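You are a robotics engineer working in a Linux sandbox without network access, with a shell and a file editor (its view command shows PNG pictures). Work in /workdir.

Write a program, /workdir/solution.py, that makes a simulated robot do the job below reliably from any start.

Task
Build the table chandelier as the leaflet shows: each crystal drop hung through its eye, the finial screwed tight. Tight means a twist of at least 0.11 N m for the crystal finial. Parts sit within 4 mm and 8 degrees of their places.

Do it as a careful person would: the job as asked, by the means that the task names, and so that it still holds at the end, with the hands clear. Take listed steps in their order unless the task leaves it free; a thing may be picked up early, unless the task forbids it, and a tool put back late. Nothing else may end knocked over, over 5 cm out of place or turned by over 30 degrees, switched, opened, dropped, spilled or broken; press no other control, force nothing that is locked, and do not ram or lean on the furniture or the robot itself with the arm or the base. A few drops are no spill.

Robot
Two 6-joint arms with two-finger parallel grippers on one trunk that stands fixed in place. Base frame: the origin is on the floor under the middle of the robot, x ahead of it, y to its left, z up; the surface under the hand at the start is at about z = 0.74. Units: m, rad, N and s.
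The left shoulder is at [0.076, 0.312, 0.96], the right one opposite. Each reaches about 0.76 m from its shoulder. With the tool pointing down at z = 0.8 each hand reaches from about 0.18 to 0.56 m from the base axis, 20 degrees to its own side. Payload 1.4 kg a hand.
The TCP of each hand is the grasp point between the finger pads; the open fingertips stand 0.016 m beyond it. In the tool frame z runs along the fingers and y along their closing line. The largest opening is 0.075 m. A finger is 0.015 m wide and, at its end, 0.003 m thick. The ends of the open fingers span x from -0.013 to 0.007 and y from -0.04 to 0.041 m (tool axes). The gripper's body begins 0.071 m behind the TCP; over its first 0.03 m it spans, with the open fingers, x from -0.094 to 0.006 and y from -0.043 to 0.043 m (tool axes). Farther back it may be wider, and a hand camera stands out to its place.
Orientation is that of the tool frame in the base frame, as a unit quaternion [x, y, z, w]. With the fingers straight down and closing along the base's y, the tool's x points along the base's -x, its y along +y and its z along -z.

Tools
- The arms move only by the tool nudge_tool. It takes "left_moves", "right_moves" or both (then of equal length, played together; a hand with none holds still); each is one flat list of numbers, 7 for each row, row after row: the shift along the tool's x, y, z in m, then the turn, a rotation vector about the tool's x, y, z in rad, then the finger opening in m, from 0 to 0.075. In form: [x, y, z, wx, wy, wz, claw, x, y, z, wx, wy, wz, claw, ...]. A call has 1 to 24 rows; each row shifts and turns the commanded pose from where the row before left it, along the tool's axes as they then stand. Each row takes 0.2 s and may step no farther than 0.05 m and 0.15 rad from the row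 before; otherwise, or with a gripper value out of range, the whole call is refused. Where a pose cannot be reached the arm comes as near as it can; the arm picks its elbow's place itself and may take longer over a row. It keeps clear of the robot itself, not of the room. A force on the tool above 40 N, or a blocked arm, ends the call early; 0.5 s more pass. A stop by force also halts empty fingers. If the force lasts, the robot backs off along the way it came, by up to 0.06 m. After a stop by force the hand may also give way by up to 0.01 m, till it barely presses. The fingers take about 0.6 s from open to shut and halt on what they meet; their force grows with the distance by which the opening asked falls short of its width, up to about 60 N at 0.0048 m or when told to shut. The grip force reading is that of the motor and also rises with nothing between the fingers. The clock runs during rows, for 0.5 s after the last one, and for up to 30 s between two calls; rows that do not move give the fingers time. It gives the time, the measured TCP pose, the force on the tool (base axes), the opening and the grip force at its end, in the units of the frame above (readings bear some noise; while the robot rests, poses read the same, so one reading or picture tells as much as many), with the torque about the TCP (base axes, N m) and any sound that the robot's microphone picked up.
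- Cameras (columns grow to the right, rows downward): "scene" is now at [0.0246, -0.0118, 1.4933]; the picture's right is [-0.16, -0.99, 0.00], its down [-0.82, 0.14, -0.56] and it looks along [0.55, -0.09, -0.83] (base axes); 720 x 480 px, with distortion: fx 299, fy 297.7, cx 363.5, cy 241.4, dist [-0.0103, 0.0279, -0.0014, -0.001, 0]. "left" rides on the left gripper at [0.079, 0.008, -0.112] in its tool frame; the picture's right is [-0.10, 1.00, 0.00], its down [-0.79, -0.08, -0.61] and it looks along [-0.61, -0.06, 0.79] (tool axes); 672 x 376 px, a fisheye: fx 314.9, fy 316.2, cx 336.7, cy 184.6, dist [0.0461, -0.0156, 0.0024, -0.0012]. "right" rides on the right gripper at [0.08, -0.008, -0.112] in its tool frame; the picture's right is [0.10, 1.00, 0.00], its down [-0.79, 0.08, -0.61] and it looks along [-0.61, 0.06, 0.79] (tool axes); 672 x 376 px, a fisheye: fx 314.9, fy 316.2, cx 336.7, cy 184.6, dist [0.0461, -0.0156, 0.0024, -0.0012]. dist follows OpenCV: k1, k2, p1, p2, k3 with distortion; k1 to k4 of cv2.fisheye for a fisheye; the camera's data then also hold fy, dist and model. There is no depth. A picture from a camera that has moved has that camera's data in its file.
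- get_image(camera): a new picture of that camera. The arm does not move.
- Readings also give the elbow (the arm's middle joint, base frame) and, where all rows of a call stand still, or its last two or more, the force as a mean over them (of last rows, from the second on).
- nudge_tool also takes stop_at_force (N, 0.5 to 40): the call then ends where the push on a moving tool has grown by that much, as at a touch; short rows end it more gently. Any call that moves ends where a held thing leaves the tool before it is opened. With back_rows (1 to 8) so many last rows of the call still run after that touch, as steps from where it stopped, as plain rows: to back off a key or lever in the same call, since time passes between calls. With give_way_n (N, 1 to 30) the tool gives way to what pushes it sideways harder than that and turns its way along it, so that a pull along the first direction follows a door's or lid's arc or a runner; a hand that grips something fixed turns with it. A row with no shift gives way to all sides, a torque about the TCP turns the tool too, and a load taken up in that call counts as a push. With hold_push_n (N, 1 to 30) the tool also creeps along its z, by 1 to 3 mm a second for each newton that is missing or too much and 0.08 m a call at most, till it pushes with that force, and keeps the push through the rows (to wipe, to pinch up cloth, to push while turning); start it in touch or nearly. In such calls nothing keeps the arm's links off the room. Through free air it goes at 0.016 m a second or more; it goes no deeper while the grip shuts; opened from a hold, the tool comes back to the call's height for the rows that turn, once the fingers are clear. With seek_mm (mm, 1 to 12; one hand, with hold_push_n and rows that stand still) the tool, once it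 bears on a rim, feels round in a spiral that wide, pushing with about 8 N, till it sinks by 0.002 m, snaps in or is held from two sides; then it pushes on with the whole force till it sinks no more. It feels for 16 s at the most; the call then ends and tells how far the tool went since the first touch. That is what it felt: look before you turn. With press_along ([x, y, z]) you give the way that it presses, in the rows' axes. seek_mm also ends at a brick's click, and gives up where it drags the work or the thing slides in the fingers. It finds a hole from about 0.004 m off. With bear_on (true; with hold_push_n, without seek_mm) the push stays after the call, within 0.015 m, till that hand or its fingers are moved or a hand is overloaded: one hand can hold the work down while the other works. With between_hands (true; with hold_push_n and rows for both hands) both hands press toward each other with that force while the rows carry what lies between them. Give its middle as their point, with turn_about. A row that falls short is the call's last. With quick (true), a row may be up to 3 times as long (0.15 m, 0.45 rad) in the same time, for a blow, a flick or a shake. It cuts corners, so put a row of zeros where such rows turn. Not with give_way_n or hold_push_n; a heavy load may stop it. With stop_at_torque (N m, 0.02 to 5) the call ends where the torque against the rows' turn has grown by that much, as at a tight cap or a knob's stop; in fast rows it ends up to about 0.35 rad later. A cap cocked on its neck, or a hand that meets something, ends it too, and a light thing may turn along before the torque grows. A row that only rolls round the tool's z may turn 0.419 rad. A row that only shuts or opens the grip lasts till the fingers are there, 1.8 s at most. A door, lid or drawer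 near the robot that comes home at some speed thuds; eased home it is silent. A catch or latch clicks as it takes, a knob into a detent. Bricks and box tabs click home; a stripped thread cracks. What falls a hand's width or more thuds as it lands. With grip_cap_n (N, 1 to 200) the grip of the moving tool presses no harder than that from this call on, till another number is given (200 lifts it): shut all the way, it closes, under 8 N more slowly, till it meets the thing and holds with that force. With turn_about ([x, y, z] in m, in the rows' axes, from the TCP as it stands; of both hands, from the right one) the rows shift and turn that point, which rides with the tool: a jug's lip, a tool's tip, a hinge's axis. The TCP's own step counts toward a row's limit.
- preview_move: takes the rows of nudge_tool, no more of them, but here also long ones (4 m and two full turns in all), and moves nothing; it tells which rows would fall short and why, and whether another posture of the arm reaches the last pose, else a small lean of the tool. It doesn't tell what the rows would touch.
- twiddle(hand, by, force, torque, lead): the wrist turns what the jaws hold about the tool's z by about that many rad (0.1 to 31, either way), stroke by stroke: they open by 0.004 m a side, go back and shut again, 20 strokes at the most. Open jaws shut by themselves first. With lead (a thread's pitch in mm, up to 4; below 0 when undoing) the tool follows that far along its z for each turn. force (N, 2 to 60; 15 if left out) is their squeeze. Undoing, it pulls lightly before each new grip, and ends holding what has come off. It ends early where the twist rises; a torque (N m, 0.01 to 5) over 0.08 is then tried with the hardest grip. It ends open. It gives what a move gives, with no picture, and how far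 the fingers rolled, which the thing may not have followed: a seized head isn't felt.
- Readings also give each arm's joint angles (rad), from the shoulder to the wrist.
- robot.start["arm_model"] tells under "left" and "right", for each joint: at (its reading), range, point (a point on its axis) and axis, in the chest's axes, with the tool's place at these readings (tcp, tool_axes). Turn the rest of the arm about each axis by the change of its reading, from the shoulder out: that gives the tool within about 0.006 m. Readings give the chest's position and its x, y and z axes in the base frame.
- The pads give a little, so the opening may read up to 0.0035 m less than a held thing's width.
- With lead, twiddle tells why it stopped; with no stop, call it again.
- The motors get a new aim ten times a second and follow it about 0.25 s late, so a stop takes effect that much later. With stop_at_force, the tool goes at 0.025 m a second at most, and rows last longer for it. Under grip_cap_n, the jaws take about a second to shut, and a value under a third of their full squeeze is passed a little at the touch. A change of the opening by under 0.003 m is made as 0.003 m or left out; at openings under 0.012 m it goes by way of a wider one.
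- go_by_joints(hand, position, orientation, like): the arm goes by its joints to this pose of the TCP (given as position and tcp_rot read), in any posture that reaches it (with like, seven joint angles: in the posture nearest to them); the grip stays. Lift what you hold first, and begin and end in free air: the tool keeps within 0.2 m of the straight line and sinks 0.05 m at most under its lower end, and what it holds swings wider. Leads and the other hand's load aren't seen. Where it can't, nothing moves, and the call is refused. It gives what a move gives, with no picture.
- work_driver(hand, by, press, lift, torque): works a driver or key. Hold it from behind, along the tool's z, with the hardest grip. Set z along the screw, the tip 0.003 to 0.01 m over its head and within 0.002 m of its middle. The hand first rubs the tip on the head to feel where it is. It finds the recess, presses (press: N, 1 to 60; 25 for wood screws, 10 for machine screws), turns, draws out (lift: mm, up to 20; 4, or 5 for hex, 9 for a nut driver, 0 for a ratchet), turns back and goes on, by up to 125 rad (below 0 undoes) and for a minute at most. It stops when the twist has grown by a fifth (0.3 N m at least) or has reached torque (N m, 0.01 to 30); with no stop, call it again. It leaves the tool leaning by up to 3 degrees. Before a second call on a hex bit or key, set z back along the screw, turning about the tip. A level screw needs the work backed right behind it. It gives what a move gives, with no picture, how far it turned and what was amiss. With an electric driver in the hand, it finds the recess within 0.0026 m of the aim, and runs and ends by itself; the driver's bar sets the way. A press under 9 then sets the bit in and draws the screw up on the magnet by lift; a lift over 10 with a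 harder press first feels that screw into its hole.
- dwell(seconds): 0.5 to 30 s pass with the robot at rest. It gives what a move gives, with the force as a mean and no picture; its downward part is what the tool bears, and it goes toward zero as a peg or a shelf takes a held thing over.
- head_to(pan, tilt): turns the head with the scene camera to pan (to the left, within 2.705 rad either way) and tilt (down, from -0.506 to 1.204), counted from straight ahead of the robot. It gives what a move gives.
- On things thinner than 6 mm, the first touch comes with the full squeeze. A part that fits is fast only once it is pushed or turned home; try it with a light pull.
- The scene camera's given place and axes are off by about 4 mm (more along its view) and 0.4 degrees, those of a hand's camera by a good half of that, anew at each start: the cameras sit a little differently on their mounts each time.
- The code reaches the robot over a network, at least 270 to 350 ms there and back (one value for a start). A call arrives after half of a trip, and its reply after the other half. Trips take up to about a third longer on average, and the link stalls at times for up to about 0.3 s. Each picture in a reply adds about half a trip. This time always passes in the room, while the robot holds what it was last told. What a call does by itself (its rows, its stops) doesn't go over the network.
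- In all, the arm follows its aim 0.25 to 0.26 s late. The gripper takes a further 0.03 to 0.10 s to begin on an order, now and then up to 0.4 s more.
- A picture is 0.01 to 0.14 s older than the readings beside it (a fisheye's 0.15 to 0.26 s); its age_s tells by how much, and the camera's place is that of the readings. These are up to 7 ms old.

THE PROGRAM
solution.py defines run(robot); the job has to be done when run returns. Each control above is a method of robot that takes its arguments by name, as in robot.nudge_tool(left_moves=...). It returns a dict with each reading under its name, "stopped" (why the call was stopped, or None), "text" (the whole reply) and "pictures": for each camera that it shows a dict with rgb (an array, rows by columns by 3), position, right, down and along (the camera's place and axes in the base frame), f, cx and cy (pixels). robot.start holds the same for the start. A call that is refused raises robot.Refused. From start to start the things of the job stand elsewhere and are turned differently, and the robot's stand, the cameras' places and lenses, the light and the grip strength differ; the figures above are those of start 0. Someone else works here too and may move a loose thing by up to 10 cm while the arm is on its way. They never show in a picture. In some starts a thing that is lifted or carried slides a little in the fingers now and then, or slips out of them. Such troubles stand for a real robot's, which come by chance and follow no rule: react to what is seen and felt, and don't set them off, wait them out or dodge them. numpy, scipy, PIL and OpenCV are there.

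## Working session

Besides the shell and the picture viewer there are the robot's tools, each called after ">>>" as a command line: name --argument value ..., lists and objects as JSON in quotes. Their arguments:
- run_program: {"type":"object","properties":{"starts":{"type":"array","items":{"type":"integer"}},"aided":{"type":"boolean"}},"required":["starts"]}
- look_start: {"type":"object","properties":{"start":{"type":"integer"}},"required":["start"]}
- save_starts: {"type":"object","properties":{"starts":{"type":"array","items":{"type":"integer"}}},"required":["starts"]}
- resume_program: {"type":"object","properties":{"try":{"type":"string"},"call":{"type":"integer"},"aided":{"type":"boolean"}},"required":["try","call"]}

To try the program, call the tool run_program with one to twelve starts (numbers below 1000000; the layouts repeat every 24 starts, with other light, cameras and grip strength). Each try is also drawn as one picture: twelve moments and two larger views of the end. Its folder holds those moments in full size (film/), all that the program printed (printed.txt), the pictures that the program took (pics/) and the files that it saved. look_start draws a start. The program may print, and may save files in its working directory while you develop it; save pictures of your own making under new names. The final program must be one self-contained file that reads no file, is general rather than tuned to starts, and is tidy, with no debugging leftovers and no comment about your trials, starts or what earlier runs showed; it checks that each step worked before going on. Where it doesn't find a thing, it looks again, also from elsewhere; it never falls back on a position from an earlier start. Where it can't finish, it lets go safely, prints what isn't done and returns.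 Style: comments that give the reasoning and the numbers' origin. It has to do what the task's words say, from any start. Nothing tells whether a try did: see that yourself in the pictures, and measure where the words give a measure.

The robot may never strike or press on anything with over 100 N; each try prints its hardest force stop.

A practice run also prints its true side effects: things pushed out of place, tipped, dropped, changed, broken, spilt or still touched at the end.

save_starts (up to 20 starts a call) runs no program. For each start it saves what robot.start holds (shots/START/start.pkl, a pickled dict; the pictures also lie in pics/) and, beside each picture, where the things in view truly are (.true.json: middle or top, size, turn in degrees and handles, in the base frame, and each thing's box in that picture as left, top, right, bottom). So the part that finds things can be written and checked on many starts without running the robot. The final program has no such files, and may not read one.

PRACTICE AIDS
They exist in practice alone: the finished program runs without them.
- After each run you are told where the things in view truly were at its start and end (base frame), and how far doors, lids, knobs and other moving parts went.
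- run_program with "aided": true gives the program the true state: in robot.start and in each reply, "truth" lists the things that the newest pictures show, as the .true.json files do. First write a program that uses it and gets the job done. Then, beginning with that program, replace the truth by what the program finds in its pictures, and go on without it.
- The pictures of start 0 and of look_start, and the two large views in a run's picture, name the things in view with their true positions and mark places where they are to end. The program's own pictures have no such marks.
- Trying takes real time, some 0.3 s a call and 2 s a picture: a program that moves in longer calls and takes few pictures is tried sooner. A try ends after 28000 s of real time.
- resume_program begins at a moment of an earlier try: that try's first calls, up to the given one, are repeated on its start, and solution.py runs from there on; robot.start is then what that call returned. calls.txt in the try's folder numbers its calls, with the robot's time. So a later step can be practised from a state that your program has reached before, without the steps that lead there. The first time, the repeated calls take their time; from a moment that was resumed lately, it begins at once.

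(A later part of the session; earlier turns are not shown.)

```bash
cd /workdir && cat dev/debug.py dev/faults.py dev/x9.py dev/x0.py dev/lg.sh dev/build.sh dev/sub.py; W=170 dev/lg.sh 033_start74 105 175
```

```text
# ======================= dev only =======================
import sys,pickle,time,traceback,os
np.set_printoptions(linewidth=250,suppress=True,precision=1)
class Counting:
    def __init__(s,robot,n=0): s.r=robot; s.n=n; s.start=robot.start; s.Refused=robot.Refused; s.t=robot.start.get('t',0); s.truth=robot.start.get('truth'); s.pics=0; s.replies=[]
    def __getattr__(s,name):
        f=getattr(s.r,name)
        def g(**k):
            r=f(**k); s.n+=1; s.t=r.get('t',s.t)
            if r.get('truth'): s.truth=r['truth']
            if name=='get_image': s.pics+=1; s.last_pic='%03d_%s'%(s.n,k['camera'])
            else: s.replies.append((s.n,name,k,{a:b for a,b in r.items() if a not in('text','pictures','truth')}))
            extra=[l for l in r.get('text','').split('\n') if l and not l.startswith(('t:','left_','right_','chest','head','truth')) and 'joints allow' not in l and 'stops so far' not in l]
            if r.get('stopped') or (extra and name!='get_image'): note('  !',name,r.get('stopped'),' | '.join(extra)[:400])
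            return r
        return g
ROB=None; JOB=None; CMDS=[]; FITS=[]
def note(*a): print('%4d %6.1f'%(ROB.n,ROB.t),*a,flush=True)
def wrap_(cls,name,after=None,before=None):
    f=getattr(cls,name)
    def g(s,*a,**k):
        b=before(s,*a,**k) if before else None
        r=f(s,*a,**k)
        if after: after(s,r,b,*a,**k)
        return r
    setattr(cls,name,g)
def _follow(s,r,b,path,*a,**k):
    T=s.stand@s.linkage.forward(path[-1])[0]; d=change_between(T,s.tool); zt=s.tool[:3,2]
    CMDS.append((ROB.n,s.name,path,s.true_q,s.q.copy(),s.linkage.solve(s.command)[0],s.drive.values.copy(),getattr(s,'_used',0),s.load.thing.name if s.load else None,s.reply[s.name+'_wrist_force'],s.reply[s.name+'_torque']))
    note('  mv',s.name[0],len(path),'at',(T[:3,3]*1e3).round(),(np.array(heading_of(T))/DEG).round(),'err',d[:3]*1e3,d[3:]/DEG,'dq',((s.true_q-path[-1])*1e3).round(),'b',(s.drive.values[:6]*1e3).round(),'f',(s.drive.values[6:12]*1e3).round(),'w %.2f'%s.drive.values[12],'tw %.2f'%(np.dot(s.reply[s.name+'_torque'],zt)/zt[2]))
wrap_(Hand,'follow',_follow)
wrap_(Hand,'set_claw',lambda s,r,b,*a,**k:note('  claw',s.name[0],a,'->',s.opening,s.reply[s.name+'_gripper_force']))
wrap_(Job,'plan',lambda s,r,b,hand,thing,*a,**k:note('plan',thing.name,r is not None and (np.array(heading_of(thing.pose@r))/DEG).round(),'cpu %.0f'%time.process_time()))
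def _step(s,r,b,step,hand,thing,*a):
    tr(thing.name.split()[0] if thing.hold is not BEAD_HOLD else 'star'); checkpoint(s,'%d'%ROB.n); note('DONE',thing.name)
wrap_(Job,'persist',_step)
wrap_(Job,'withdraw',None,lambda s,hand:note('WITHDRAW',hand.name,hand.load and hand.load.thing.name,hand.opening))
wrap_(Job,'survey',lambda s,r,b:note('SURVEY',s.table_edge,[(t.name,(t.place*1e3).round().tolist(),round(yaw_of(t.pose)/DEG)) for t in s.placed() if 'drop' not in t.name]))
wrap_(Job,'measure_stem',lambda s,r,b,h:(note('STEM %.1f'%(yaw_of(s.foot.pose)/DEG)),tr('foot')))
wrap_(Job,'study',lambda s,r,b,h,t,p:(note('STUDY',t.name,p*1e3,r,t.place*1e3,'tilt %.0f dir %.0f'%(tilt_of(t.pose)/DEG,np.arctan2(t.pose[1,2],t.pose[0,2])/DEG),'share %.2f'%LAST[0]),tr(t.name.split()[0])))
LAST=[0]; _jf=joint_fit
def joint_fit(*a):
    r=_jf(*a); LAST[0]=r[1]; note('   joint fit %.2f'%r[1],r[0][:3,3]*1e3,'tilt %.0f'%(tilt_of(r[0])/DEG)); return r
def _dump(pictures,parts,place,r):
    pickle.dump(([{k:(v.astype(np.uint8) if k=='rgb' else v) for k,v in p.__dict__.items() if k not in('fields','measures')} for p in pictures],parts,place,(float(r is not None),pose(place) if r is None else r)),open('study_%d.pkl'%ROB.n,'wb')); return r
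_mr=Seeker.match_round; _ms=match_star
Seeker.match_round=lambda s,*a:_dump(*a,_mr(s,*a))
def match_star(*a): return _dump(*a,_ms(*a))
real_run=run
wrap_(Hand,'slide',lambda s,r,b,*a,**k:(ROB.get_image(camera=s.name) if k.get('free') is False and SNAPS else None))
SNAPS=False
def tr(*names):
    for n in names: note('   truth',[(t['name'][:6],(np.array(t['centre'])*1e3).round().astype(int).tolist(),t['yaw'],t['tilt']) for t in truth_of(n)])
_locate=locate
def locate(picture,parts,expected,doubt,*a,**k):
    f=_locate(picture,parts,expected,doubt,*a,**k); d=change_between(expected,f.pose)
    fr=sys._getframe(1); name=getattr(fr.f_locals.get('thing'),'name',fr.f_code.co_name)
    note('  see',ROB.last_pic,name,'%.2f %d/%d'%(f.share,f.count,len(f.outline.points)),'sd',np.sqrt(np.diag(doubt))[:3]*1e3,'d',d[:3]*1e3,d[3:]/DEG)
    if len(f.outline.points): FITS.append((ROB.last_pic,name,f.share,picture.project(f.outline.at(f.pose)[0]).astype(np.float16),picture.project(f.outline.at(expected)[0]).astype(np.float16)))
    return f
def _inhand(s,r,b,hand,*a,**k):
    t=truth_of(hand.load.thing.name.split()[0]) if hand.load else None
    if t:
        t=min(t,key=lambda t:norm(np.array(t['centre'])-hand.held[:3,3]))
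        note('   inhand',t['name'][:8],carry(inverse(hand.tool),t['centre'])*1e3,'tilt',t['tilt'],'believed',hand.load.grip[:3,3]*1e3,'tilt %.1f'%(tilt_of(hand.held)/DEG),'open',hand.opening)
wrap_(Job,'see_load',_inhand)
def truth_of(name): return [t for t in (ROB.truth or []) if name in t['name']]
def checkpoint(job,tag):
    for o in (job,job.left,job.right): o.robot=None
    pickle.dump((job,ROB.n),open('ck_%s.pkl'%tag,'wb'))
    for o in (job,job.left,job.right): o.robot=ROB
    note('== checkpoint',tag)
class _U(pickle.Unpickler):
    def find_class(s,m,n): return globals()[n] if n in globals() and isinstance(globals()[n],type) and not m.startswith(('numpy','scipy')) else super().find_class(m,n)
def restore(path):
    global JOB
    job,n=_U(open(path,'rb')).load(); ROB.n=n
    for o in (job,job.left,job.right): o.robot=ROB
    JOB=relink(job); return job
def relink(job):
    for t in job.things:
        if t.hold: t.hold={'foot':STEM_HOLD,'large star':LARGE_STAR_HOLD,'small star':SMALL_STAR_HOLD,'spacer':SPACER_HOLD,'finial':FINIAL_HOLD}.get(t.name,BEAD_HOLD)
    if isinstance(job.drops,dict):
        for c,ds in job.drops.items():
            for k,d in enumerate(ds): d.__class__=Drop; d.colour=c; d.slot=pose(rack_place(c,k))
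        job.drops=sum(job.drops.values(),[]); job.chance=np.random.default_rng(0)
    if not hasattr(job,'failures'):
        job.failures=0
        for t in job.things: t.built_in=t.seat is not None
    return job
def run(robot):
    global ROB
    import types
    m=sys.modules.setdefault(Job.__module__,types.ModuleType(Job.__module__))
    for k,v in list(globals().items()):
        if isinstance(v,type): setattr(m,k,v)
    sys.stdout=open('out.txt','w'); ROB=Counting(robot); t0=time.time(); end='ok'
    try: experiment(ROB)
    except Exception as e: traceback.print_exc(file=sys.stdout); end=repr(e)
    finally:
        pickle.dump(dict(cmds=CMDS,fits=FITS,replies=ROB.replies),open('dbg.pkl','wb')); sys.stdout.flush(); sys.stdout=sys.__stdout__
        print(*[l.rstrip()[:110]+'\n' for l in open('out.txt') if l.startswith(('Trouble','Gave','Not done','The '))][:12],sep='',end='')
        print('END',end,'calls',ROB.n,'pics',ROB.pics,'t',ROB.t,'cpu %.0f'%time.process_time())
# fault injection: FAULTS is a list of dicts
FAULTS=[]; PICKS={}
def callers():
    f=sys._getframe(2); names=[]
    while f: names.append(f.f_code.co_name); f=f.f_back
    return names
def _picked(s,r,b,hand,thing,*a,**k): PICKS[thing.name]=PICKS.get(thing.name,0)+1
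wrap_(Job,'take',_picked)
_send=Hand.send
def _faulty_send(s,commands,*a,**k):
    if s.load and len(commands)>3:
        names=callers()
        for f in FAULTS:
            if f.get('drop')==s.load.thing.name and f.get('nth',1)==PICKS.get(f['drop'],0) and f['where'] in names and not f.get('done'):
                f['skip']=f.get('skip',0)-1
                if f['skip']>=0: continue
                f['done']=True; load,claw=s.load,s.claw
                _send(s,commands[:max(1,int(len(commands)*f['frac']))]); whence=s.whence
                note('FAULT drop',load.thing.name,'at',s.held[:3,3]*1e3)
                s.load=None; s.claw=load.thing.hold.opening; _send(s,[s.command]*2)
                s.claw=claw; _send(s,[s.command]*5); s.load=load; s.whence=whence
                raise Trouble('injected slip')
    return _send(s,commands,*a,**k)
Hand.send=_faulty_send
STEPS=[0]; _persist=Job.persist
def _faulty_persist(s,step,hand,thing,*a):
    STEPS[0]+=1
    for f in FAULTS:
        if f.get('step')==STEPS[0]:
            t=getattr(s,f['shift']); motion=pose(np.r_[mm(*f['by']),0])@standing(t.place,f.get('yaw',0)*DEG)@pose(-t.place)
            for x in [t,*s.riders(t)]: x.guess=motion@x.guess
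            note('FAULT shift',t.name,f['by'])
    return _persist(s,step,hand,thing,*a)
Job.persist=_faulty_persist
def start_number(): return int(os.getcwd().split('start')[-1].split('_')[0])
def experiment(robot):
    FAULTS.extend({
     72:[dict(drop='large star',where='travel',frac=0.55),dict(drop='pink drop',nth=2,where='travel',frac=0.7),dict(drop='spacer',where='travel',frac=0.6)],
     73:[dict(drop='large star',where='travel',frac=0.9),dict(drop='clear drop',where='lift',frac=0.9),dict(drop='finial',where='travel',frac=0.6)],
     74:[dict(drop='foot',where='move_foot',skip=3,frac=0.5),dict(drop='small star',where='travel',frac=0.6),dict(drop='purple drop',where='travel',frac=0.5)],
     75:[dict(step=3,shift='rack',by=(50,50),yaw=10),dict(step=6,shift='foot',by=(40,-50),yaw=10),dict(step=10,shift='spacer',by=(-40,50)),dict(step=11,shift='small_star',by=(50,-50),yaw=20),dict(step=16,shift='finial',by=(50,50))],
    }.get(start_number(),[]))
    real_run(robot)
def experiment(robot): real_run(robot)
#!/bin/bash
# lg.sh run from to : compact log
awk -v a=$2 -v b=$3 '($1+0>=a && $1+0<=b) || ($1+0==0 && last>=a && last<=b) {print} {if($1+0>0) last=$1+0}' /workdir/runs/$1/out.txt | grep -v "joints allow" | sed -E "s/ +/ /g; s/\[ /[/g; s/\. / /g; s/\.\]/]/g; s/ \]/]/g; s/-0 /0 /g" | if [ -z "$4" ]; then sed -E "s/ dq .* w / w /"; else cat; fi | cut -c1-${W:-200}
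#!/bin/bash
# build.sh [experiment.py] : dev build with logging; no argument: the clean program
cd /workdir
if [ -z "$1" ]; then cat src/*.py > solution.py; else cat src/*.py dev/debug.py dev/faults.py dev/$1 > solution.py; fi
python -m pyflakes solution.py 2>/dev/null | head; python -m py_compile solution.py
def sub(p,*pairs):
    s=open(p).read()
    for a,b in zip(pairs[::2],pairs[1::2]):
        assert s.count(a)==1,(p,a,s.count(a)); s=s.replace(a,b)
    open(p,'w').write(s)
def between(p,a,b,new):
    s=open(p).read(); i=s.index(a); j=s.index(b,i) if b else len(s); open(p,'w').write(s[:i]+new+s[j:])
 105 240.9 see 105_right foot 0.90 89/170 sd [1.2 1 1] d [0.6 0.5 0.7] [0.1 0 0.5]
 105 240.9 plan large star [-41 35] cpu 33
 106 242.9 claw r (0.0394,) -> 0.0398 0.0
 107 246.7 mv r 11 at [481 -361 829] [40 30] err [0.4 -0.5 1.6] [0 -0.1 0.1] w 0.00 tw -0.01
 108 246.7 see 108_right large star 0.77 203/292 sd [2.2 2.2 1] d [-0.3 0 0.3] [0.1 0 0]
 109 252.8 mv r 12 at [497 -300 829] [-50 30] err [-0.3 1.8 1] [0.4 0 0] w 0.00 tw -0.02
 110 252.8 see 110_right large star 0.84 199/263 sd [1.1 1.2 0.9] d [-0.2 1.5 -0.9] [0 0 0.1]
 111 257.0 mv r 7 at [510 -329 822] [-5 15] err [-0.2 1 1.5] [0.2 -0.1 0.1] w 0.00 tw -0.05
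 112 257.0 see 112_right large star 0.84 267/346 sd [1 1 0.9] d [-0.2 -1 0.4] [0 0 -0.2]
 113 261.0 mv r 6 at [515 -334 818] [-42 35] err [-0.1 -0.8 1.5] [0 -0.2 -0] w 0.00 tw 0.02
 114 261.0 see 114_right large star 0.85 165/278 sd [1 0.9 1] d [-0.6 -0.2 -1.3] [0 0.1 -0]
 115 263.4 mv r 2 at [515 -335 817] [-42 35] err [0.4 -0.5 0.6] [-0.1 0 0.2] w 0.00 tw 0.06
 116 266.3 mv r 7 at [515 -335 772] [-42 35] err [-0.7 -0.1 0.1] [0 0.1 0.1] w 0.00 tw -0.02
 117 266.3 see 117_right large star 0.54 147/304 sd [0.8 0.7 0.8] d [0.5 0.4 0.5] [0 -0.1 0]
 118 268.7 mv r 2 at [515 -334 772] [-42 35] err [0.1 0.4 -0.1] [0.1 -0.1 -0.1] w 0.00 tw 0.01
 119 270.5 claw r (0, 35) -> 0.0262 31.9
 120 274.4 mv r 12 at [515 -335 807] [-43 35] err [1.4 0.2 1.7] [0 -0.2 -0] w 0.95 tw 0.07
 121 274.4 see 121_right see_load 0.64 200/345 sd [0.8 0.8 1] d [0.5 -0.3 -0.2] [-0.7 0.3 0.9]
 123 284.8 mv r 19 at [310 -213 844] [87 45] err [0.2 -0.7 1] [-0.2 -0.1 -0.3] w 1.01 tw -0.10
 124 284.8 see 124_right foot 0.99 92/108 sd [2.4 2.2 0.9] d [1 1 0.4] [0 -0.1 -0.2]
 125 290.1 mv r 3 at [271 -203 844] [72 45] err [2.6 2.1 1.8] [0.5 -0.6 -0.1] w 0.99 tw -0.10
 126 290.1 see 126_right foot 0.96 97/114 sd [1.3 1.4 1] d [0.2 0.5 0.5] [0 -0.1 0.4]
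Trouble with the large star: the right hand finds no place to look from
 126 290.1 WITHDRAW left None 0.0751
 127 294.8 WITHDRAW right large star 0.0258
 129 299.1 mv r 3 at [311 -212 844] [87 45] err [0.8 -0.2 -1] [-0.1 -0.2 0.3] w 0.96 tw -0.01
 130 299.1 see 130_right foot 0.98 95/112 sd [2.4 2.3 0.9] d [-0.6 0.2 0.2] [0 0 -0]
 131 304.2 mv r 4 at [271 -203 845] [72 45] err [1.3 2.1 2.8] [0.5 -0.6 0.3] w 0.89 tw 0.02
 132 304.2 see 132_right foot 0.97 95/111 sd [1.2 1.4 0.9] d [-0.2 1.2 0.3] [0 0 0]
Trouble with the large star: the right hand finds no place to look from
 132 304.2 WITHDRAW left None 0.0751
 133 309.0 WITHDRAW right large star 0.0258
 135 313.4 mv r 3 at [310 -211 844] [88 45] err [-0.2 -1.2 -1.2] [-0.2 -0.1 0] w 0.97 tw 0.05
 136 313.4 see 136_right foot 0.97 77/111 sd [2.3 2.3 0.9] d [1.3 -0.6 -0] [0 0 0]
 137 318.5 mv r 4 at [271 -203 844] [72 45] err [0.8 1.3 1.2] [0.3 -0.5 0.2] w 0.93 tw -0.01
 138 318.5 see 138_right foot 0.95 92/112 sd [1.2 1.5 1] d [-0.7 0.7 -0.2] [0 0 0.2]
Trouble with the large star: the right hand finds no place to look from
 138 318.5 WITHDRAW left None 0.0751
 139 323.2 WITHDRAW right large star 0.0258
 141 327.6 mv r 3 at [311 -211 844] [88 45] err [1.7 -1.3 0.8] [0 -0.1 0.3] w 0.95 tw 0.03
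 142 327.6 see 142_right foot 0.98 94/110 sd [2.3 2.4 0.9] d [-0.2 -0.4 -0.2] [0 0.1 0.1]
 143 332.8 mv r 4 at [271 -203 844] [72 45] err [1.8 0.2 2.5] [0.4 -0.3 0.1] w 0.88 tw 0.05
 144 332.8 see 144_right foot 0.95 96/112 sd [1.2 1.5 1] d [-0.6 1.3 0] [0 0 -0.1]
Trouble with the large star: the right hand finds no place to look from
 144 332.8 WITHDRAW left None 0.0751
 145 337.6 WITHDRAW right large star 0.0258
 147 341.9 mv r 3 at [311 -211 844] [88 45] err [0.8 -1.8 0.6] [-0.2 -0.2 0.2] w 0.97 tw 0.03
 148 341.9 see 148_right foot 0.98 94/112 sd [2.3 2.3 0.9] d [0.2 -0.6 -0.1] [0 0 0]
 149 347.1 mv r 4 at [271 -203 844] [72 45] err [-0.8 0.8 1.7] [0.4 -0.4 0.4] w 0.89 tw 0.04
 150 347.1 see 150_right foot 0.96 93/112 sd [1.2 1.4 1] d [-1.3 0.7 -0.5] [0 0.1 0.1]
Trouble with the large star: the right hand finds no place to look from
 150 347.1 WITHDRAW left None 0.0751
 151 351.9 WITHDRAW right large star 0.0258
 153 356.4 mv r 3 at [311 -211 844] [88 45] err [2.3 0.3 2.4] [-0.1 -0.3 0.2] w 0.96 tw -0.02
 154 356.4 see 154_right foot 0.97 93/110 sd [2.3 2.3 0.9] d [0.9 0 0.1] [0 0 0.2]
 155 361.6 mv r 4 at [272 -202 844] [73 45] err [0.2 1.2 1.1] [0.4 -0.3 0.1] w 0.90 tw 0.01
 156 361.6 see 156_right foot 0.97 93/111 sd [1.2 1.4 1] d [-0.7 0.8 -0.1] [0 0 0.1]
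Trouble with the large star: the right hand finds no place to look from
 156 361.6 WITHDRAW left None 0.0751
 157 366.5 WITHDRAW right large star 0.0258
 159 370.9 mv r 4 at [311 -211 844] [88 45] err [1 -0.8 1] [-0.3 -0.1 0.2] w 1.03 tw -0.02
 160 370.9 see 160_right foot 0.98 96/115 sd [2.3 2.3 0.9] d [0.1 -0.4 0.1] [0 -0.1 -0]
 161 376.3 mv r 4 at [271 -202 844] [73 45] err [2 1.6 2] [0.5 -0.5 0.3] w 0.96 tw 0.08
 162 376.3 see 162_right foot 0.96 98/113 sd [1.2 1.4 0.9] d [-0.7 0.4 -0.2] [0 0.1 -0.1]
Trouble with the large star: the right hand finds no place to look from
Gave up: the large star could not be put in place
 162 376.3 WITHDRAW left None 0.0751
 163 381.2 WITHDRAW right large star 0.0258
 165 385.9 mv r 9 at [389 -140 802] [73 46] err [-0.3 0.2 1.1] [0.1 -0.1 0.3] w 0.92 tw -0.01
 166 385.9 see 166_right mat 0.18 2/400 sd [1.2 0.9 0.9] d [-2.3 -0.9 -1] [-0.1 0.3 -0.1]
 166 385.9 see 166_right see_load 0.72 175/268 sd [0.6 1 1] d [0.4 0.8 -0.1] [0.4 -0.5 1.4]
 167 388.9 mv r 4 at [388 -140 783] [72 45] err [0.1 0.3 0.6] [0.1 -0.2 0.1] w 0.89 tw -0.03
 168 392.0 mv r 8 at [388 -140 775] [72 45] err [1.2 0.4 0.8] [0.3 -0.2 -0.1] w 0.89 tw -0.03
 170 394.2 claw r (0.0394,) -> 0.0391 0.0
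 171 397.1 mv r 7 at [389 -139 821] [72 46] err [1.3 0.4 1.6] [0 -0.4 0.1] w 0.00 tw 0.06
 172 401.6 mv r 12 at [397 -385 890] [13 22] err [0.2 -0.9 2.7] [-0.1 -0.3 0.2] w 0.00 tw -0.01
 173 405.5 mv r 12 at [220 -530 1000] [-45 -0] err [-0.4 0.9 2] [-0.1 -0.2 0] w 0.00 tw 0.02
Not done: the large star is not in place; the small star is not in place; the spacer is not in place; the finial is not in place; the purple drop is not in place; the pur
```

```bash
cd /workdir && grep -nE "FAULT|Trouble|SURVEY|DONE|STUDY|Gave" runs/033_start75/out.txt | cut -c1-330 | head -50; cat dev/s6.py dev/v.py
```

```text
3:   6   11.7 SURVEY 0.2520000000000001 [('foot', [527.0, -48.0, 740.0], 0), ('large star', [517.0, -311.0, 750.0], 43), ('small star', [386.0, -287.0, 750.0], 43), ('spacer', [421.0, -398.0, 775.0], -2), ('finial', [356.0, -396.0, 775.0], -2), ('rack', [480.0, 187.0, 740.0], -26), ('mat', [459.0, -330.0, 740.0], -2), ('leaflet'
50:  26   66.9 STUDY finial [ 342.2 -411.9  758. ] True [ 341.3 -412.7  763.6] tilt 68 dir 101 share 0.78
122:  90  213.3 DONE large star
193: 137  323.9 DONE pink drop
194: 137  323.9 FAULT shift rack (50, 50)
247: 168  397.0 DONE pink drop
278:Trouble with the pink drop: the pink drop is not where it was believed to be
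287: 182  436.6 SURVEY 0.2520000000000001 [('foot', [324.0, -35.0, 740.0], 55), ('large star', [324.0, -35.0, 833.0], 146), ('small star', [384.0, -287.0, 750.0], 42), ('spacer', [419.0, -396.0, 775.0], -2), ('finial', [341.0, -413.0, 764.0], 102), ('rack', [480.0, 186.0, 740.0], -26), ('mat', [457.0, -330.0, 739.0], -2), ('leaf
336: 216  520.4 DONE pink drop
367:Trouble with the pink drop: the pink drop is not where it was believed to be
376: 230  553.9 SURVEY 0.2520000000000001 [('foot', [324.0, -35.0, 740.0], 55), ('large star', [324.0, -35.0, 834.0], 144), ('small star', [384.0, -287.0, 750.0], 43), ('spacer', [419.0, -396.0, 775.0], -2), ('finial', [341.0, -413.0, 764.0], 102), ('rack', [480.0, 187.0, 740.0], -26), ('mat', [457.0, -330.0, 739.0], -2), ('leaf
400:Trouble with the pink drop: the pink drop is not where it was believed to be
409: 242  586.9 SURVEY 0.2520000000000001 [('foot', [324.0, -35.0, 741.0], 55), ('large star', [324.0, -35.0, 834.0], 144), ('small star', [384.0, -286.0, 750.0], 43), ('spacer', [419.0, -396.0, 775.0], -2), ('finial', [341.0, -413.0, 764.0], 102), ('rack', [481.0, 184.0, 739.0], -26), ('mat', [457.0, -330.0, 739.0], -2), ('leaf
416: 248  603.2 STUDY pink drop [512.1 182.  758. ] False [509.7 244.5 822. ] tilt 0 dir -123 share 0.78
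424: 254  617.6 STUDY pink drop [518.1 262.  758. ] False [509.6 244.3 822. ] tilt 0 dir -120 share 0.78
432: 260  632.0 STUDY pink drop [510.1 244.  822. ] False [509.6 244.3 822. ] tilt 0 dir -118 share 0.78
440: 266  646.5 STUDY pink drop [510.1 154.  822. ] False [509.5 244.5 822. ] tilt 0 dir -119 share 0.78
448: 272  660.9 STUDY pink drop [420.1 244.  822. ] False [509.5 244.4 822. ] tilt 0 dir -108 share 0.78
456: 278  676.0 STUDY pink drop [600.1 244.  822. ] False [509.5 244.4 822. ] tilt 0 dir -110 share 0.78
464: 284  690.7 STUDY pink drop [510.1 334.  822. ] False [509.6 244.3 822. ] tilt 0 dir -105 share 0.78
472: 290  705.0 STUDY pink drop [420.1 154.  822. ] False [509.6 244.4 822. ] tilt 0 dir -104 share 0.78
482: 296  719.6 STUDY pink drop [600.1 154.  822. ] False [509.6 244.3 821.9] tilt 0 dir -103 share 0.31
490: 302  734.3 STUDY pink drop [420.1 334.  822. ] False [509.6 244.3 822. ] tilt 0 dir -100 share 0.31
498: 308  748.9 STUDY pink drop [600.1 334.  822. ] False [509.6 244.3 822. ] tilt 0 dir -99 share 0.31
506: 314  763.3 STUDY pink drop [510.1  64.  822. ] False [509.6 244.4 821.9] tilt 0 dir -99 share 0.31
514: 321  779.3 STUDY pink drop [330.1 244.  822. ] False [509.6 244.4 822. ] tilt 0 dir -97 share 0.31
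522: 327  792.0 STUDY pink drop [690.1 244.  822. ] False [509.5 244.4 821.9] tilt 0 dir -93 share 0.31
530: 333  806.6 STUDY pink drop [510.1 424.  822. ] False [509.5 244.4 821.9] tilt 0 dir -93 share 0.31
538: 339  820.7 STUDY pink drop [420.1  64.  822. ] False [509.5 244.4 821.9] tilt 0 dir -92 share 0.31
550: 345  835.8 STUDY pink drop [600.1  64.  822. ] False [509.5 244.3 821.9] tilt 0 dir -93 share 0.30
558: 352  852.8 STUDY pink drop [330.1 154.  822. ] False [509.5 244.4 821.9] tilt 0 dir -91 share 0.30
566: 358  864.9 STUDY pink drop [690.1 154.  822. ] False [509.5 244.4 821.9] tilt 0 dir -91 share 0.30
574: 365  880.8 STUDY pink drop [330.1 334.  822. ] False [509.5 244.4 821.9] tilt 0 dir -90 share 0.30
584: 371  893.0 STUDY pink drop [690.1 334.  822. ] False [509.5 244.4 821.9] tilt 0 dir -88 share 0.21
592: 377  908.1 STUDY pink drop [420.1 424.  822. ] False [509.5 244.4 821.9] tilt 0 dir -88 share 0.21
600: 383  921.6 STUDY pink drop [600.1 424.  822. ] False [509.5 244.4 821.9] tilt 0 dir -87 share 0.21
608: 389  936.0 STUDY pink drop [330.1  64.  822. ] False [509.5 244.3 821.9] tilt 0 dir -85 share 0.21
620: 396  949.9 STUDY pink drop [690.1  64.  822. ] False [509.5 244.3 821.9] tilt 0 dir -85 share 0.07
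629: 403  967.7 STUDY pink drop [330.1 424.  822. ] False [509.5 244.3 821.9] tilt 0 dir -86 share 0.07
637: 409  979.0 STUDY pink drop [690.1 424.  822. ] False [509.5 244.3 821.9] tilt 0 dir -86 share 0.07
639:Trouble with the pink drop: the pink drop is nowhere to be seen
648: 414  988.5 SURVEY 0.2520000000000001 [('foot', [324.0, -34.0, 741.0], 55), ('large star', [324.0, -35.0, 834.0], 144), ('small star', [384.0, -286.0, 750.0], 43), ('spacer', [419.0, -396.0, 775.0], -2), ('finial', [341.0, -413.0, 764.0], 102), ('rack', [480.0, 185.0, 739.0], -26), ('mat', [457.0, -330.0, 739.0], -2), ('leaf
655: 420 1002.8 STUDY pink drop [511.5 182.3 758. ] False [509.5 244.3 821.9] tilt 0 dir -86 share 0.07
663: 426 1017.1 STUDY pink drop [565.5 260.3 758. ] False [509.5 244.3 821.9] tilt 0 dir -86 share 0.07
671: 432 1031.6 STUDY pink drop [509.5 244.3 821.9] False [509.5 244.3 821.9] tilt 0 dir -86 share 0.07
679: 438 1045.7 STUDY pink drop [509.5 154.3 821.9] False [509.5 244.3 821.9] tilt 0 dir -86 share 0.07
687: 444 1059.9 STUDY pink drop [419.5 244.3 821.9] False [509.5 244.3 821.9] tilt 0 dir -86 share 0.07
695: 450 1075.1 STUDY pink drop [599.5 244.3 821.9] False [509.5 244.3 821.9] tilt 0 dir -86 share 0.07
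703: 456 1089.8 STUDY pink drop [509.5 334.3 821.9] False [509.5 244.3 821.9] tilt 0 dir -85 share 0.07
711: 462 1104.1 STUDY pink drop [419.5 154.3 821.9] False [509.5 244.3 821.9] tilt 0 dir -85 share 0.07
from lib import *
def load_study(f):
    raw,parts,place,(ok,T)=_U(open(f,'rb')).load(); pics=[]
    for d in raw:
        p=Picture(dict(f=d['focal'][0],fy=d['focal'][1],cx=d['centre'][0],cy=d['centre'][1],dist=d['dist'],model='fisheye',rgb=d['rgb']),d['camera']); p.clear=d['clear']; pics.append(p)
    return pics,parts,place,ok,T
from lib import _U
if __name__=='__main__':
    ims=[]
    for n in sys.argv[2:]:
        pics,parts,place,ok,T=load_study(f'/workdir/runs/{sys.argv[1]}/study_{n}.pkl')
        for p in pics:
            c=p.project(place).astype(int); x0,y0=np.clip(c-[110,80],0,[452,216])
            ims.append(draw(p,[(Outline(p,parts,T),T,(0,255,0) if ok else (0,0,255))],box=(x0,y0,x0+220,y0+160),scale=2,label=n))
    sheet(ims,3)
# v.py run n1 n2 ... [s=scale] [c=cols] [b=x0,y0,x1,y1 (upright)] [o=0 no overlay]
import sys,glob,pickle,cv2,numpy as np
import os
if os.path.exists('/workdir/view/a.png'): os.remove('/workdir/view/a.png')
run=sys.argv[1]; opt=dict(a.split('=') for a in sys.argv[2:] if '=' in a); ns=[int(a) for a in sys.argv[2:] if '=' not in a]
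S=float(opt.get('s',1.5)); F=pickle.load(open(f'/workdir/runs/{run}/dbg.pkl','rb'))['fits']; ims=[]
files=[f for f in sorted(glob.glob(f'/workdir/runs/{run}/pics/*.png'),key=lambda f:int(f.split('/')[-1].split('_')[0])) if not f.split('/')[-1].startswith('000')]
calls=[int(l.split()[0]) for l in open(f'/workdir/runs/{run}/calls.txt') if 'get_image' in l]
idx=dict(zip(calls[::-1],files[::-1]))
for n in ns:
    f=[idx[n]] if n in idx else []
    if not f: print('no',n); continue
    f=f[-1]; im=cv2.imread(f); im=(255*(im/255)**float(opt.get('g',0.75))).astype(np.uint8); H,W=im.shape[:2]; hand='scene' not in f
    if hand: im=im[::-1,::-1].copy()
    b=[int(x) for x in opt['b'].split(',')] if 'b' in opt else [0,0,W,H]
    im=cv2.resize(im[b[1]:b[3],b[0]:b[2]],None,fx=S,fy=S,interpolation=cv2.INTER_CUBIC)
    if opt.get('o','1')!='0':
        for name,thing,share,p,e in F:
            if int(name.split('_')[0])==n:
                p=p.astype(float); p=np.array([W-1,H-1])-p if hand else p
                for u,v in (p-b[:2]+0.5)*S-0.5: cv2.circle(im,(int(u*8),int(v*8)),6,(0,255,0) if share>0.6 else (0,0,255),-1,cv2.LINE_AA,3)
    cv2.putText(im,str(n),(4,16),0,0.6,(0,255,255),2); ims.append(im)
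cols=int(opt.get('c',2)); H=max(i.shape[0] for i in ims);W=max(i.shape[1] for i in ims)
ims=[cv2.copyMakeBorder(i,0,H-i.shape[0],0,W-i.shape[1],0) for i in ims]
while len(ims)%cols: ims.append(np.zeros_like(ims[0]))
cv2.imwrite('/workdir/view/a.png',np.vstack([np.hstack(ims[i:i+cols]) for i in range(0,len(ims),cols)]))
```

```bash
cd /workdir && W=150 dev/lg.sh 033_start75 137 232 | grep -v " mv " | head -110
```

```text
 137 323.9 see 137_left large star 0.86 154/213 sd [0.9 0.9 0.9] d [0.5 0.1 -0] [0.2 -0.1 0.1]
 137 323.9 see 137_left foot 0.89 119/139 sd [0.6 0.6 0.5] d [0.7 0.7 -0.1] [0.1 -0.1 0.1]
 137 323.9 see 137_left pink drop 1.00 33/33 sd [0.7 0.7 0.6] d [0.2 -0.1 0.3] [0 0 -0.4]
 137 323.9 truth []
 137 323.9 == checkpoint 137
 137 323.9 DONE pink drop
 137 323.9 FAULT shift rack (50, 50)
 137 323.9 plan pink drop [-6 20] cpu 36
 138 326.0 claw l (0.0294,) -> 0.0297 0.0
 140 330.8 see 140_left rack 0.01 7/987 sd [1.2 1.1 1] d [-2.1 0.5 -1.8] [0.1 0.3 -0]
 140 330.8 see 140_left pink drop 0.00 0/33 sd [1.1 1.1 1.1] d [0 0 -0] [0 0 -0]
 140 330.8 see 140_left rack 0.06 29/948 sd [3.2 3.2 1] d [-14.3 7.4 -2.5] [0.1 0.5 -3]
 140 330.8 see 140_left pink drop 0.00 0/31 sd [3.5 3.2 1.1] d [0.2 0.2 0] [0 0 0.1]
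 140 330.8 see 140_left rack 0.06 29/948 sd [3.2 3.2 1] d [-14.3 7.4 -2.5] [0.1 0.5 -3]
 140 330.8 see 140_left pink drop 0.00 0/32 sd [4.6 4.4 1.2] d [0 0 -0] [0 0 -0]
 142 335.6 see 142_left rack 0.05 22/656 sd [3.2 3.2 1.1] d [-9.8 7.8 -1.8] [0.1 0.3 5.9]
 142 335.6 see 142_left pink drop 0.00 0/27 sd [4.6 4.4 1.2] d [-14.3 2.1 -1.2] [0.1 0.2 -4.1]
 142 335.6 see 142_left rack 0.26 130/643 sd [4.4 4.4 1.1] d [-24 -9 -5.4] [0.1 0.8 -10.5]
 142 335.6 see 142_left pink drop 0.04 1/28 sd [5.7 5.4 1.3] d [-22.2 -9.8 -1.5] [0 0.2 -6.8]
 142 335.6 see 142_left rack 0.26 130/643 sd [4.4 4.4 1.1] d [-24 -9 -5.4] [0.1 0.8 -10.5]
 142 335.6 see 142_left pink drop 0.11 3/28 sd [6.5 6.1 1.3] d [-27.2 -9.8 -1.5] [0 0.2 -6.1]
 144 342.9 see 144_left rack 0.22 113/747 sd [4.4 4.4 1.2] d [-7.5 15.8 -7.5] [0.2 1 -7.6]
 144 342.9 see 144_left pink drop 1.00 29/29 sd [6.5 6.1 1.3] d [-14.2 30.9 -1.1] [0 0.1 -5]
 144 342.9 see 144_left rack 0.21 108/729 sd [5.3 5.3 1.2] d [-16.8 5.1 -3.8] [0.1 0.5 -9.8]
 144 342.9 see 144_left pink drop 1.00 29/29 sd [7.3 6.8 1.4] d [-14.3 31.1 -0.9] [0 0.1 -7.6]
 146 347.7 see 146_left pink drop 0.76 25/33 sd [1.6 1.5 1.2] d [-0.4 0.7 0.5] [0 0 -0]
 146 347.7 see 146_left rack 0.21 102/873 sd [3.6 3.4 0.9] d [-3.6 4.5 -1.4] [0.1 0.2 -1.7]
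 148 351.5 see 148_left pink drop 0.97 38/39 sd [1.1 0.8 1.1] d [-0.5 0.5 -1.1] [0 0.1 0.2]
 150 355.8 claw l (0, 45) -> 0.0162 43.1
 153 363.4 see 153_left see_load 0.68 50/95 sd [1 0.5 1] d [0.3 0.2 0.1] [1 -1.2 -0]
 156 372.8 see 156_left foot 0.77 23/163 sd [1.1 1.2 1] d [1.1 1.3 -0.2] [0.1 0 0.1]
 156 372.8 see 156_left large star 0.98 125/359 sd [0.6 0.6 0.7] d [0.1 -0.4 0.5] [-0.1 0 -0.1]
 159 377.1 see 159_left foot 0.68 26/101 sd [0.6 0.7 0.6] d [-0.6 -0.1 -0.1] [0 0 0.1]
 159 377.1 see 159_left large star 0.93 139/354 sd [0.5 0.5 0.5] d [0 -0.6 0.5] [-0.1 0 -0.1]
 159 377.1 see 159_left see_load 0.73 53/99 sd [0.6 0.9 1] d [0.4 -0.1 0.6] [0.3 0.8 0]
 166 394.2 claw l (0.0294,) -> 0.029 0.1
 168 397.0 see 168_left large star 0.92 122/353 sd [0.9 0.9 0.8] d [-0.8 1.1 -0.7] [0.1 0.2 0.5]
 168 397.0 see 168_left foot 0.68 36/124 sd [0.6 0.7 0.5] d [-0.5 0.2 -0.3] [0 0.1 -0.2]
 168 397.0 see 168_left pink drop 1.00 26/26 sd [0.7 0.7 0.6] d [-0.4 -0.3 0.1] [0 0 0.1]
 168 397.0 truth []
 168 397.0 == checkpoint 168
 168 397.0 DONE pink drop
 168 397.0 plan pink drop [-4 20] cpu 43
 169 400.0 claw l (0.0294,) -> 0.029 0.1
 171 405.1 see 171_left rack 0.28 131/804 sd [3.7 3.5 1.1] d [0 7.6 -1.8] [0.1 0.2 -2.4]
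 171 405.1 see 171_left pink drop 0.00 0/32 sd [4.6 3.6 1.2] d [-0.9 -0.4 -0.1] [0 0 0.6]
 171 405.1 see 171_left rack 0.29 133/808 sd [4.8 4.6 1.1] d [0 7.6 -1.8] [0 0.2 -2.4]
 171 405.1 see 171_left pink drop 0.00 0/32 sd [5.7 4.7 1.2] d [-0.6 -0.9 -0] [0 0 0.2]
 171 405.1 see 171_left rack 0.29 133/808 sd [4.8 4.6 1.1] d [0 7.6 -1.8] [0 0.2 -2.4]
 171 405.1 see 171_left pink drop 0.00 0/32 sd [6.4 5.6 1.3] d [0.6 -6.2 0.1] [0 0 -1.3]
 173 411.1 see 173_left rack 0.21 88/575 sd [4.8 4.6 1.1] d [-2.5 11.4 -1.2] [0.1 0.1 -2.2]
 173 411.1 see 173_left pink drop 0.00 0/26 sd [6.5 5.6 1.3] d [-1.9 -1 -0.1] [0 0 0.8]
 173 411.1 see 173_left rack 0.21 89/573 sd [5.7 5.5 1.2] d [-2.4 11.4 -1.3] [0 0 -2.3]
 173 411.1 see 173_left pink drop 0.00 0/26 sd [7.3 6.4 1.3] d [-2.4 -0.8 -0.1] [0 0 1.1]
 173 411.1 see 173_left rack 0.21 89/573 sd [5.7 5.5 1.2] d [-2.4 11.4 -1.3] [0 0 -2.3]
 173 411.1 see 173_left pink drop 0.00 0/26 sd [7.9 7.1 1.4] d [-3.4 0.5 -0.1] [0 0 1.6]
 175 419.0 see 175_left rack 0.30 138/672 sd [5.6 5.5 1.2] d [-3.6 8.6 -1.9] [0 0 -3.3]
 175 419.0 see 175_left pink drop 0.00 0/23 sd [7.8 7.1 1.4] d [0.1 0.3 -0] [0 0 -0]
 175 419.0 see 175_left rack 0.30 139/671 sd [6.4 6.3 1.2] d [-3.6 8.4 -2] [0 0 -3.3]
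 175 419.0 see 175_left pink drop 0.00 0/23 sd [8.5 7.7 1.4] d [0.1 0.3 -0] [0 0 -0]
 175 419.0 see 175_left rack 0.30 139/671 sd [6.4 6.3 1.2] d [-3.6 8.4 -2] [0 0 -3.3]
 175 419.0 see 175_left pink drop 0.00 0/23 sd [9 8.3 1.5] d [-0.8 -1.2 -0] [0 0 0.1]
 177 425.2 see 177_left rack 0.26 115/715 sd [6.4 6.3 1.2] d [-1 8.7 -3] [0.1 0.3 -1.7]
 177 425.2 see 177_left pink drop 0.00 0/28 sd [9 8.3 1.4] d [2 -8.8 0.1] [0 0 -2.1]
 177 425.2 see 177_left rack 0.27 117/715 sd [7.1 6.9 1.2] d [-0.9 8.7 -3] [0.1 0.2 -1.7]
 177 425.2 see 177_left pink drop 0.00 0/28 sd [9.6 8.8 1.4] d [2 -8.9 0.1] [0 0 -2.2]
 177 425.2 see 177_left rack 0.27 117/715 sd [7.1 6.9 1.2] d [-0.9 8.7 -3] [0.1 0.2 -1.7]
 177 425.2 see 177_left pink drop 0.00 0/28 sd [10.1 9.3 1.5] d [2 -8.9 0.1] [0 0 -2]
Trouble with the pink drop: the pink drop is not where it was believed to be
 177 425.2 WITHDRAW left None 0.029
 178 429.3 WITHDRAW right None 0.0396
 182 436.6 see 182_scene mat 0.97 90/93 sd [5 5 0.3] d [2.1 0.2 0] [0 0 0.3]
 182 436.6 see 182_scene rack 0.32 53/165 sd [5 5 0.3] d [-3.8 14.8 0] [0 0 -1.6]
 182 436.6 see 182_scene leaflet 0.56 82/146 sd [5 5 0.3] d [-12 -11.1 -0] [0 0 0]
 182 436.6 see 182_scene foot 0.96 90/94 sd [5 5 0.3] d [-0.7 0.8 0] [0 0 0.2]
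 182 436.6 see 182_scene small star 0.68 40/59 sd [5 5 0.3] d [1.7 -0.1 0] [0 0 0.3]
 182 436.6 SURVEY 0.2520000000000001 [('foot', [324.0, -35.0, 740.0], 55), ('large star', [324.0, -35.0, 833.0], 146), ('small star', [384.0, -287.0, 
 182 436.6 plan pink drop [-6 20] cpu 61
 183 446.2 claw l (0.0294,) -> 0.029 0.1
 185 451.7 see 185_left rack 0.69 336/699 sd [8.1 7.7 1] d [1.7 -2.9 -0.5] [0 0 -0.2]
 185 451.7 see 185_left pink drop 1.00 26/26 sd [0.7 0.7 0.7] d [-0.2 0.1 -0.2] [0 0 0]
 187 458.3 see 187_left rack 0.80 403/672 sd [1.3 1.3 1] d [-0.5 0.6 -1.5] [0.1 0.1 0.2]
 187 458.3 see 187_left pink drop 0.92 23/25 sd [0.6 0.6 0.6] d [-0.4 0.1 -0.3] [0 0 -0]
 189 462.6 see 189_left rack 0.67 275/781 sd [1.2 1 0.9] d [-0.7 1.4 -0.8] [0.1 0.1 0.1]
 189 462.6 see 189_left pink drop 0.93 26/28 sd [0.6 0.5 0.6] d [-0.4 0.3 -0.3] [0 0.1 0]
 191 465.3 see 191_left rack 0.65 298/860 sd [0.9 0.8 0.8] d [-0.8 -0.3 -0.8] [0 0.1 -0.1]
 191 465.3 see 191_left pink drop 1.00 32/32 sd [0.5 0.5 0.6] d [-0.2 0 -0.1] [0 0 -0]
 193 468.9 see 193_left pink drop 0.97 38/39 sd [0.7 0.6 0.8] d [-0.1 -0.9 0.1] [-0.1 0 -0.1]
 194 471.3 claw l (0, 45) -> 0.0162 43.2
 197 478.8 see 197_left see_load 0.85 64/96 sd [1 0.5 1] d [0.2 0 -0.1] [-0.4 1.6 0]
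 199 484.7 see 199_left foot 0.88 36/71 sd [2.3 2.3 0.9] d [2.1 1.1 0.1] [0.1 -0.1 0.1]
 199 484.7 see 199_left large star 1.00 137/155 sd [0.8 0.6 0.7] d [-0.8 0.5 0.1] [0.1 -0.1 0.4]
 201 490.9 see 201_left foot 0.97 35/56 sd [1.4 1.2 1] d [-1.1 -0.8 0.1] [-0.1 0 -0.1]
 201 490.9 see 201_left large star 0.84 122/148 sd [0.6 0.7 0.6] d [-0.3 -0.5 0] [0 -0.1 -0.1]
 203 495.2 see 203_left foot 0.97 39/63 sd [1.2 1.3 0.9] d [-0.4 -0.4 0.2] [0 -0.1 -0.2]
 203 495.2 see 203_left large star 0.96 157/177 sd [0.6 0.6 0.6] d [-0.1 -0.1 -0.1] [0 0 -0.1]
 205 498.4 see 205_left foot 0.73 38/65 sd [0.9 1 0.8] d [0.1 0.5 -0.1] [0 0 -0.1]
 205 498.4 see 205_left large star 0.96 160/183 sd [0.5 0.6 0.5] d [0 0.3 -0.3] [0 0 -0]
 208 502.6 see 208_left foot 0.70 48/75 sd [0.6 0.7 0.6] d [0.1 0.2 -0] [0 0 -0.2]
 208 502.6 see 208_left large star 0.94 165/196 sd [0.5 0.5 0.5] d [0.3 0.2 -0.1] [0 0 0]
 208 502.6 see 208_left see_load 0.79 55/97 sd [0.6 0.9 1] d [0 0.2 0] [-0.4 -0.2 -0]
 214 517.5 claw l (0.0294,) -> 0.0294 0.0
 216 520.4 see 216_left large star 0.94 153/188 sd [0.8 0.9 0.8] d [-0.1 -0.2 -0.2] [-0.2 0.1 -2.6]
 216 520.4 see 216_left foot 0.74 53/92 sd [0.6 0.7 0.5] d [-0.3 -0.2 -0.1] [0 0 0]
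 216 520.4 see 216_left pink drop 1.00 33/33 sd [0.7 0.8 0.6] d [0.2 0.7 -0.1] [0 0 0.3]
 216 520.4 truth []
 216 520.4 == checkpoint 216
 216 520.4 DONE pink drop
 216 520.4 plan pink drop [-6 20] cpu 67
 217 522.8 claw l (0.0294,) -> 0.0294 0.2
```

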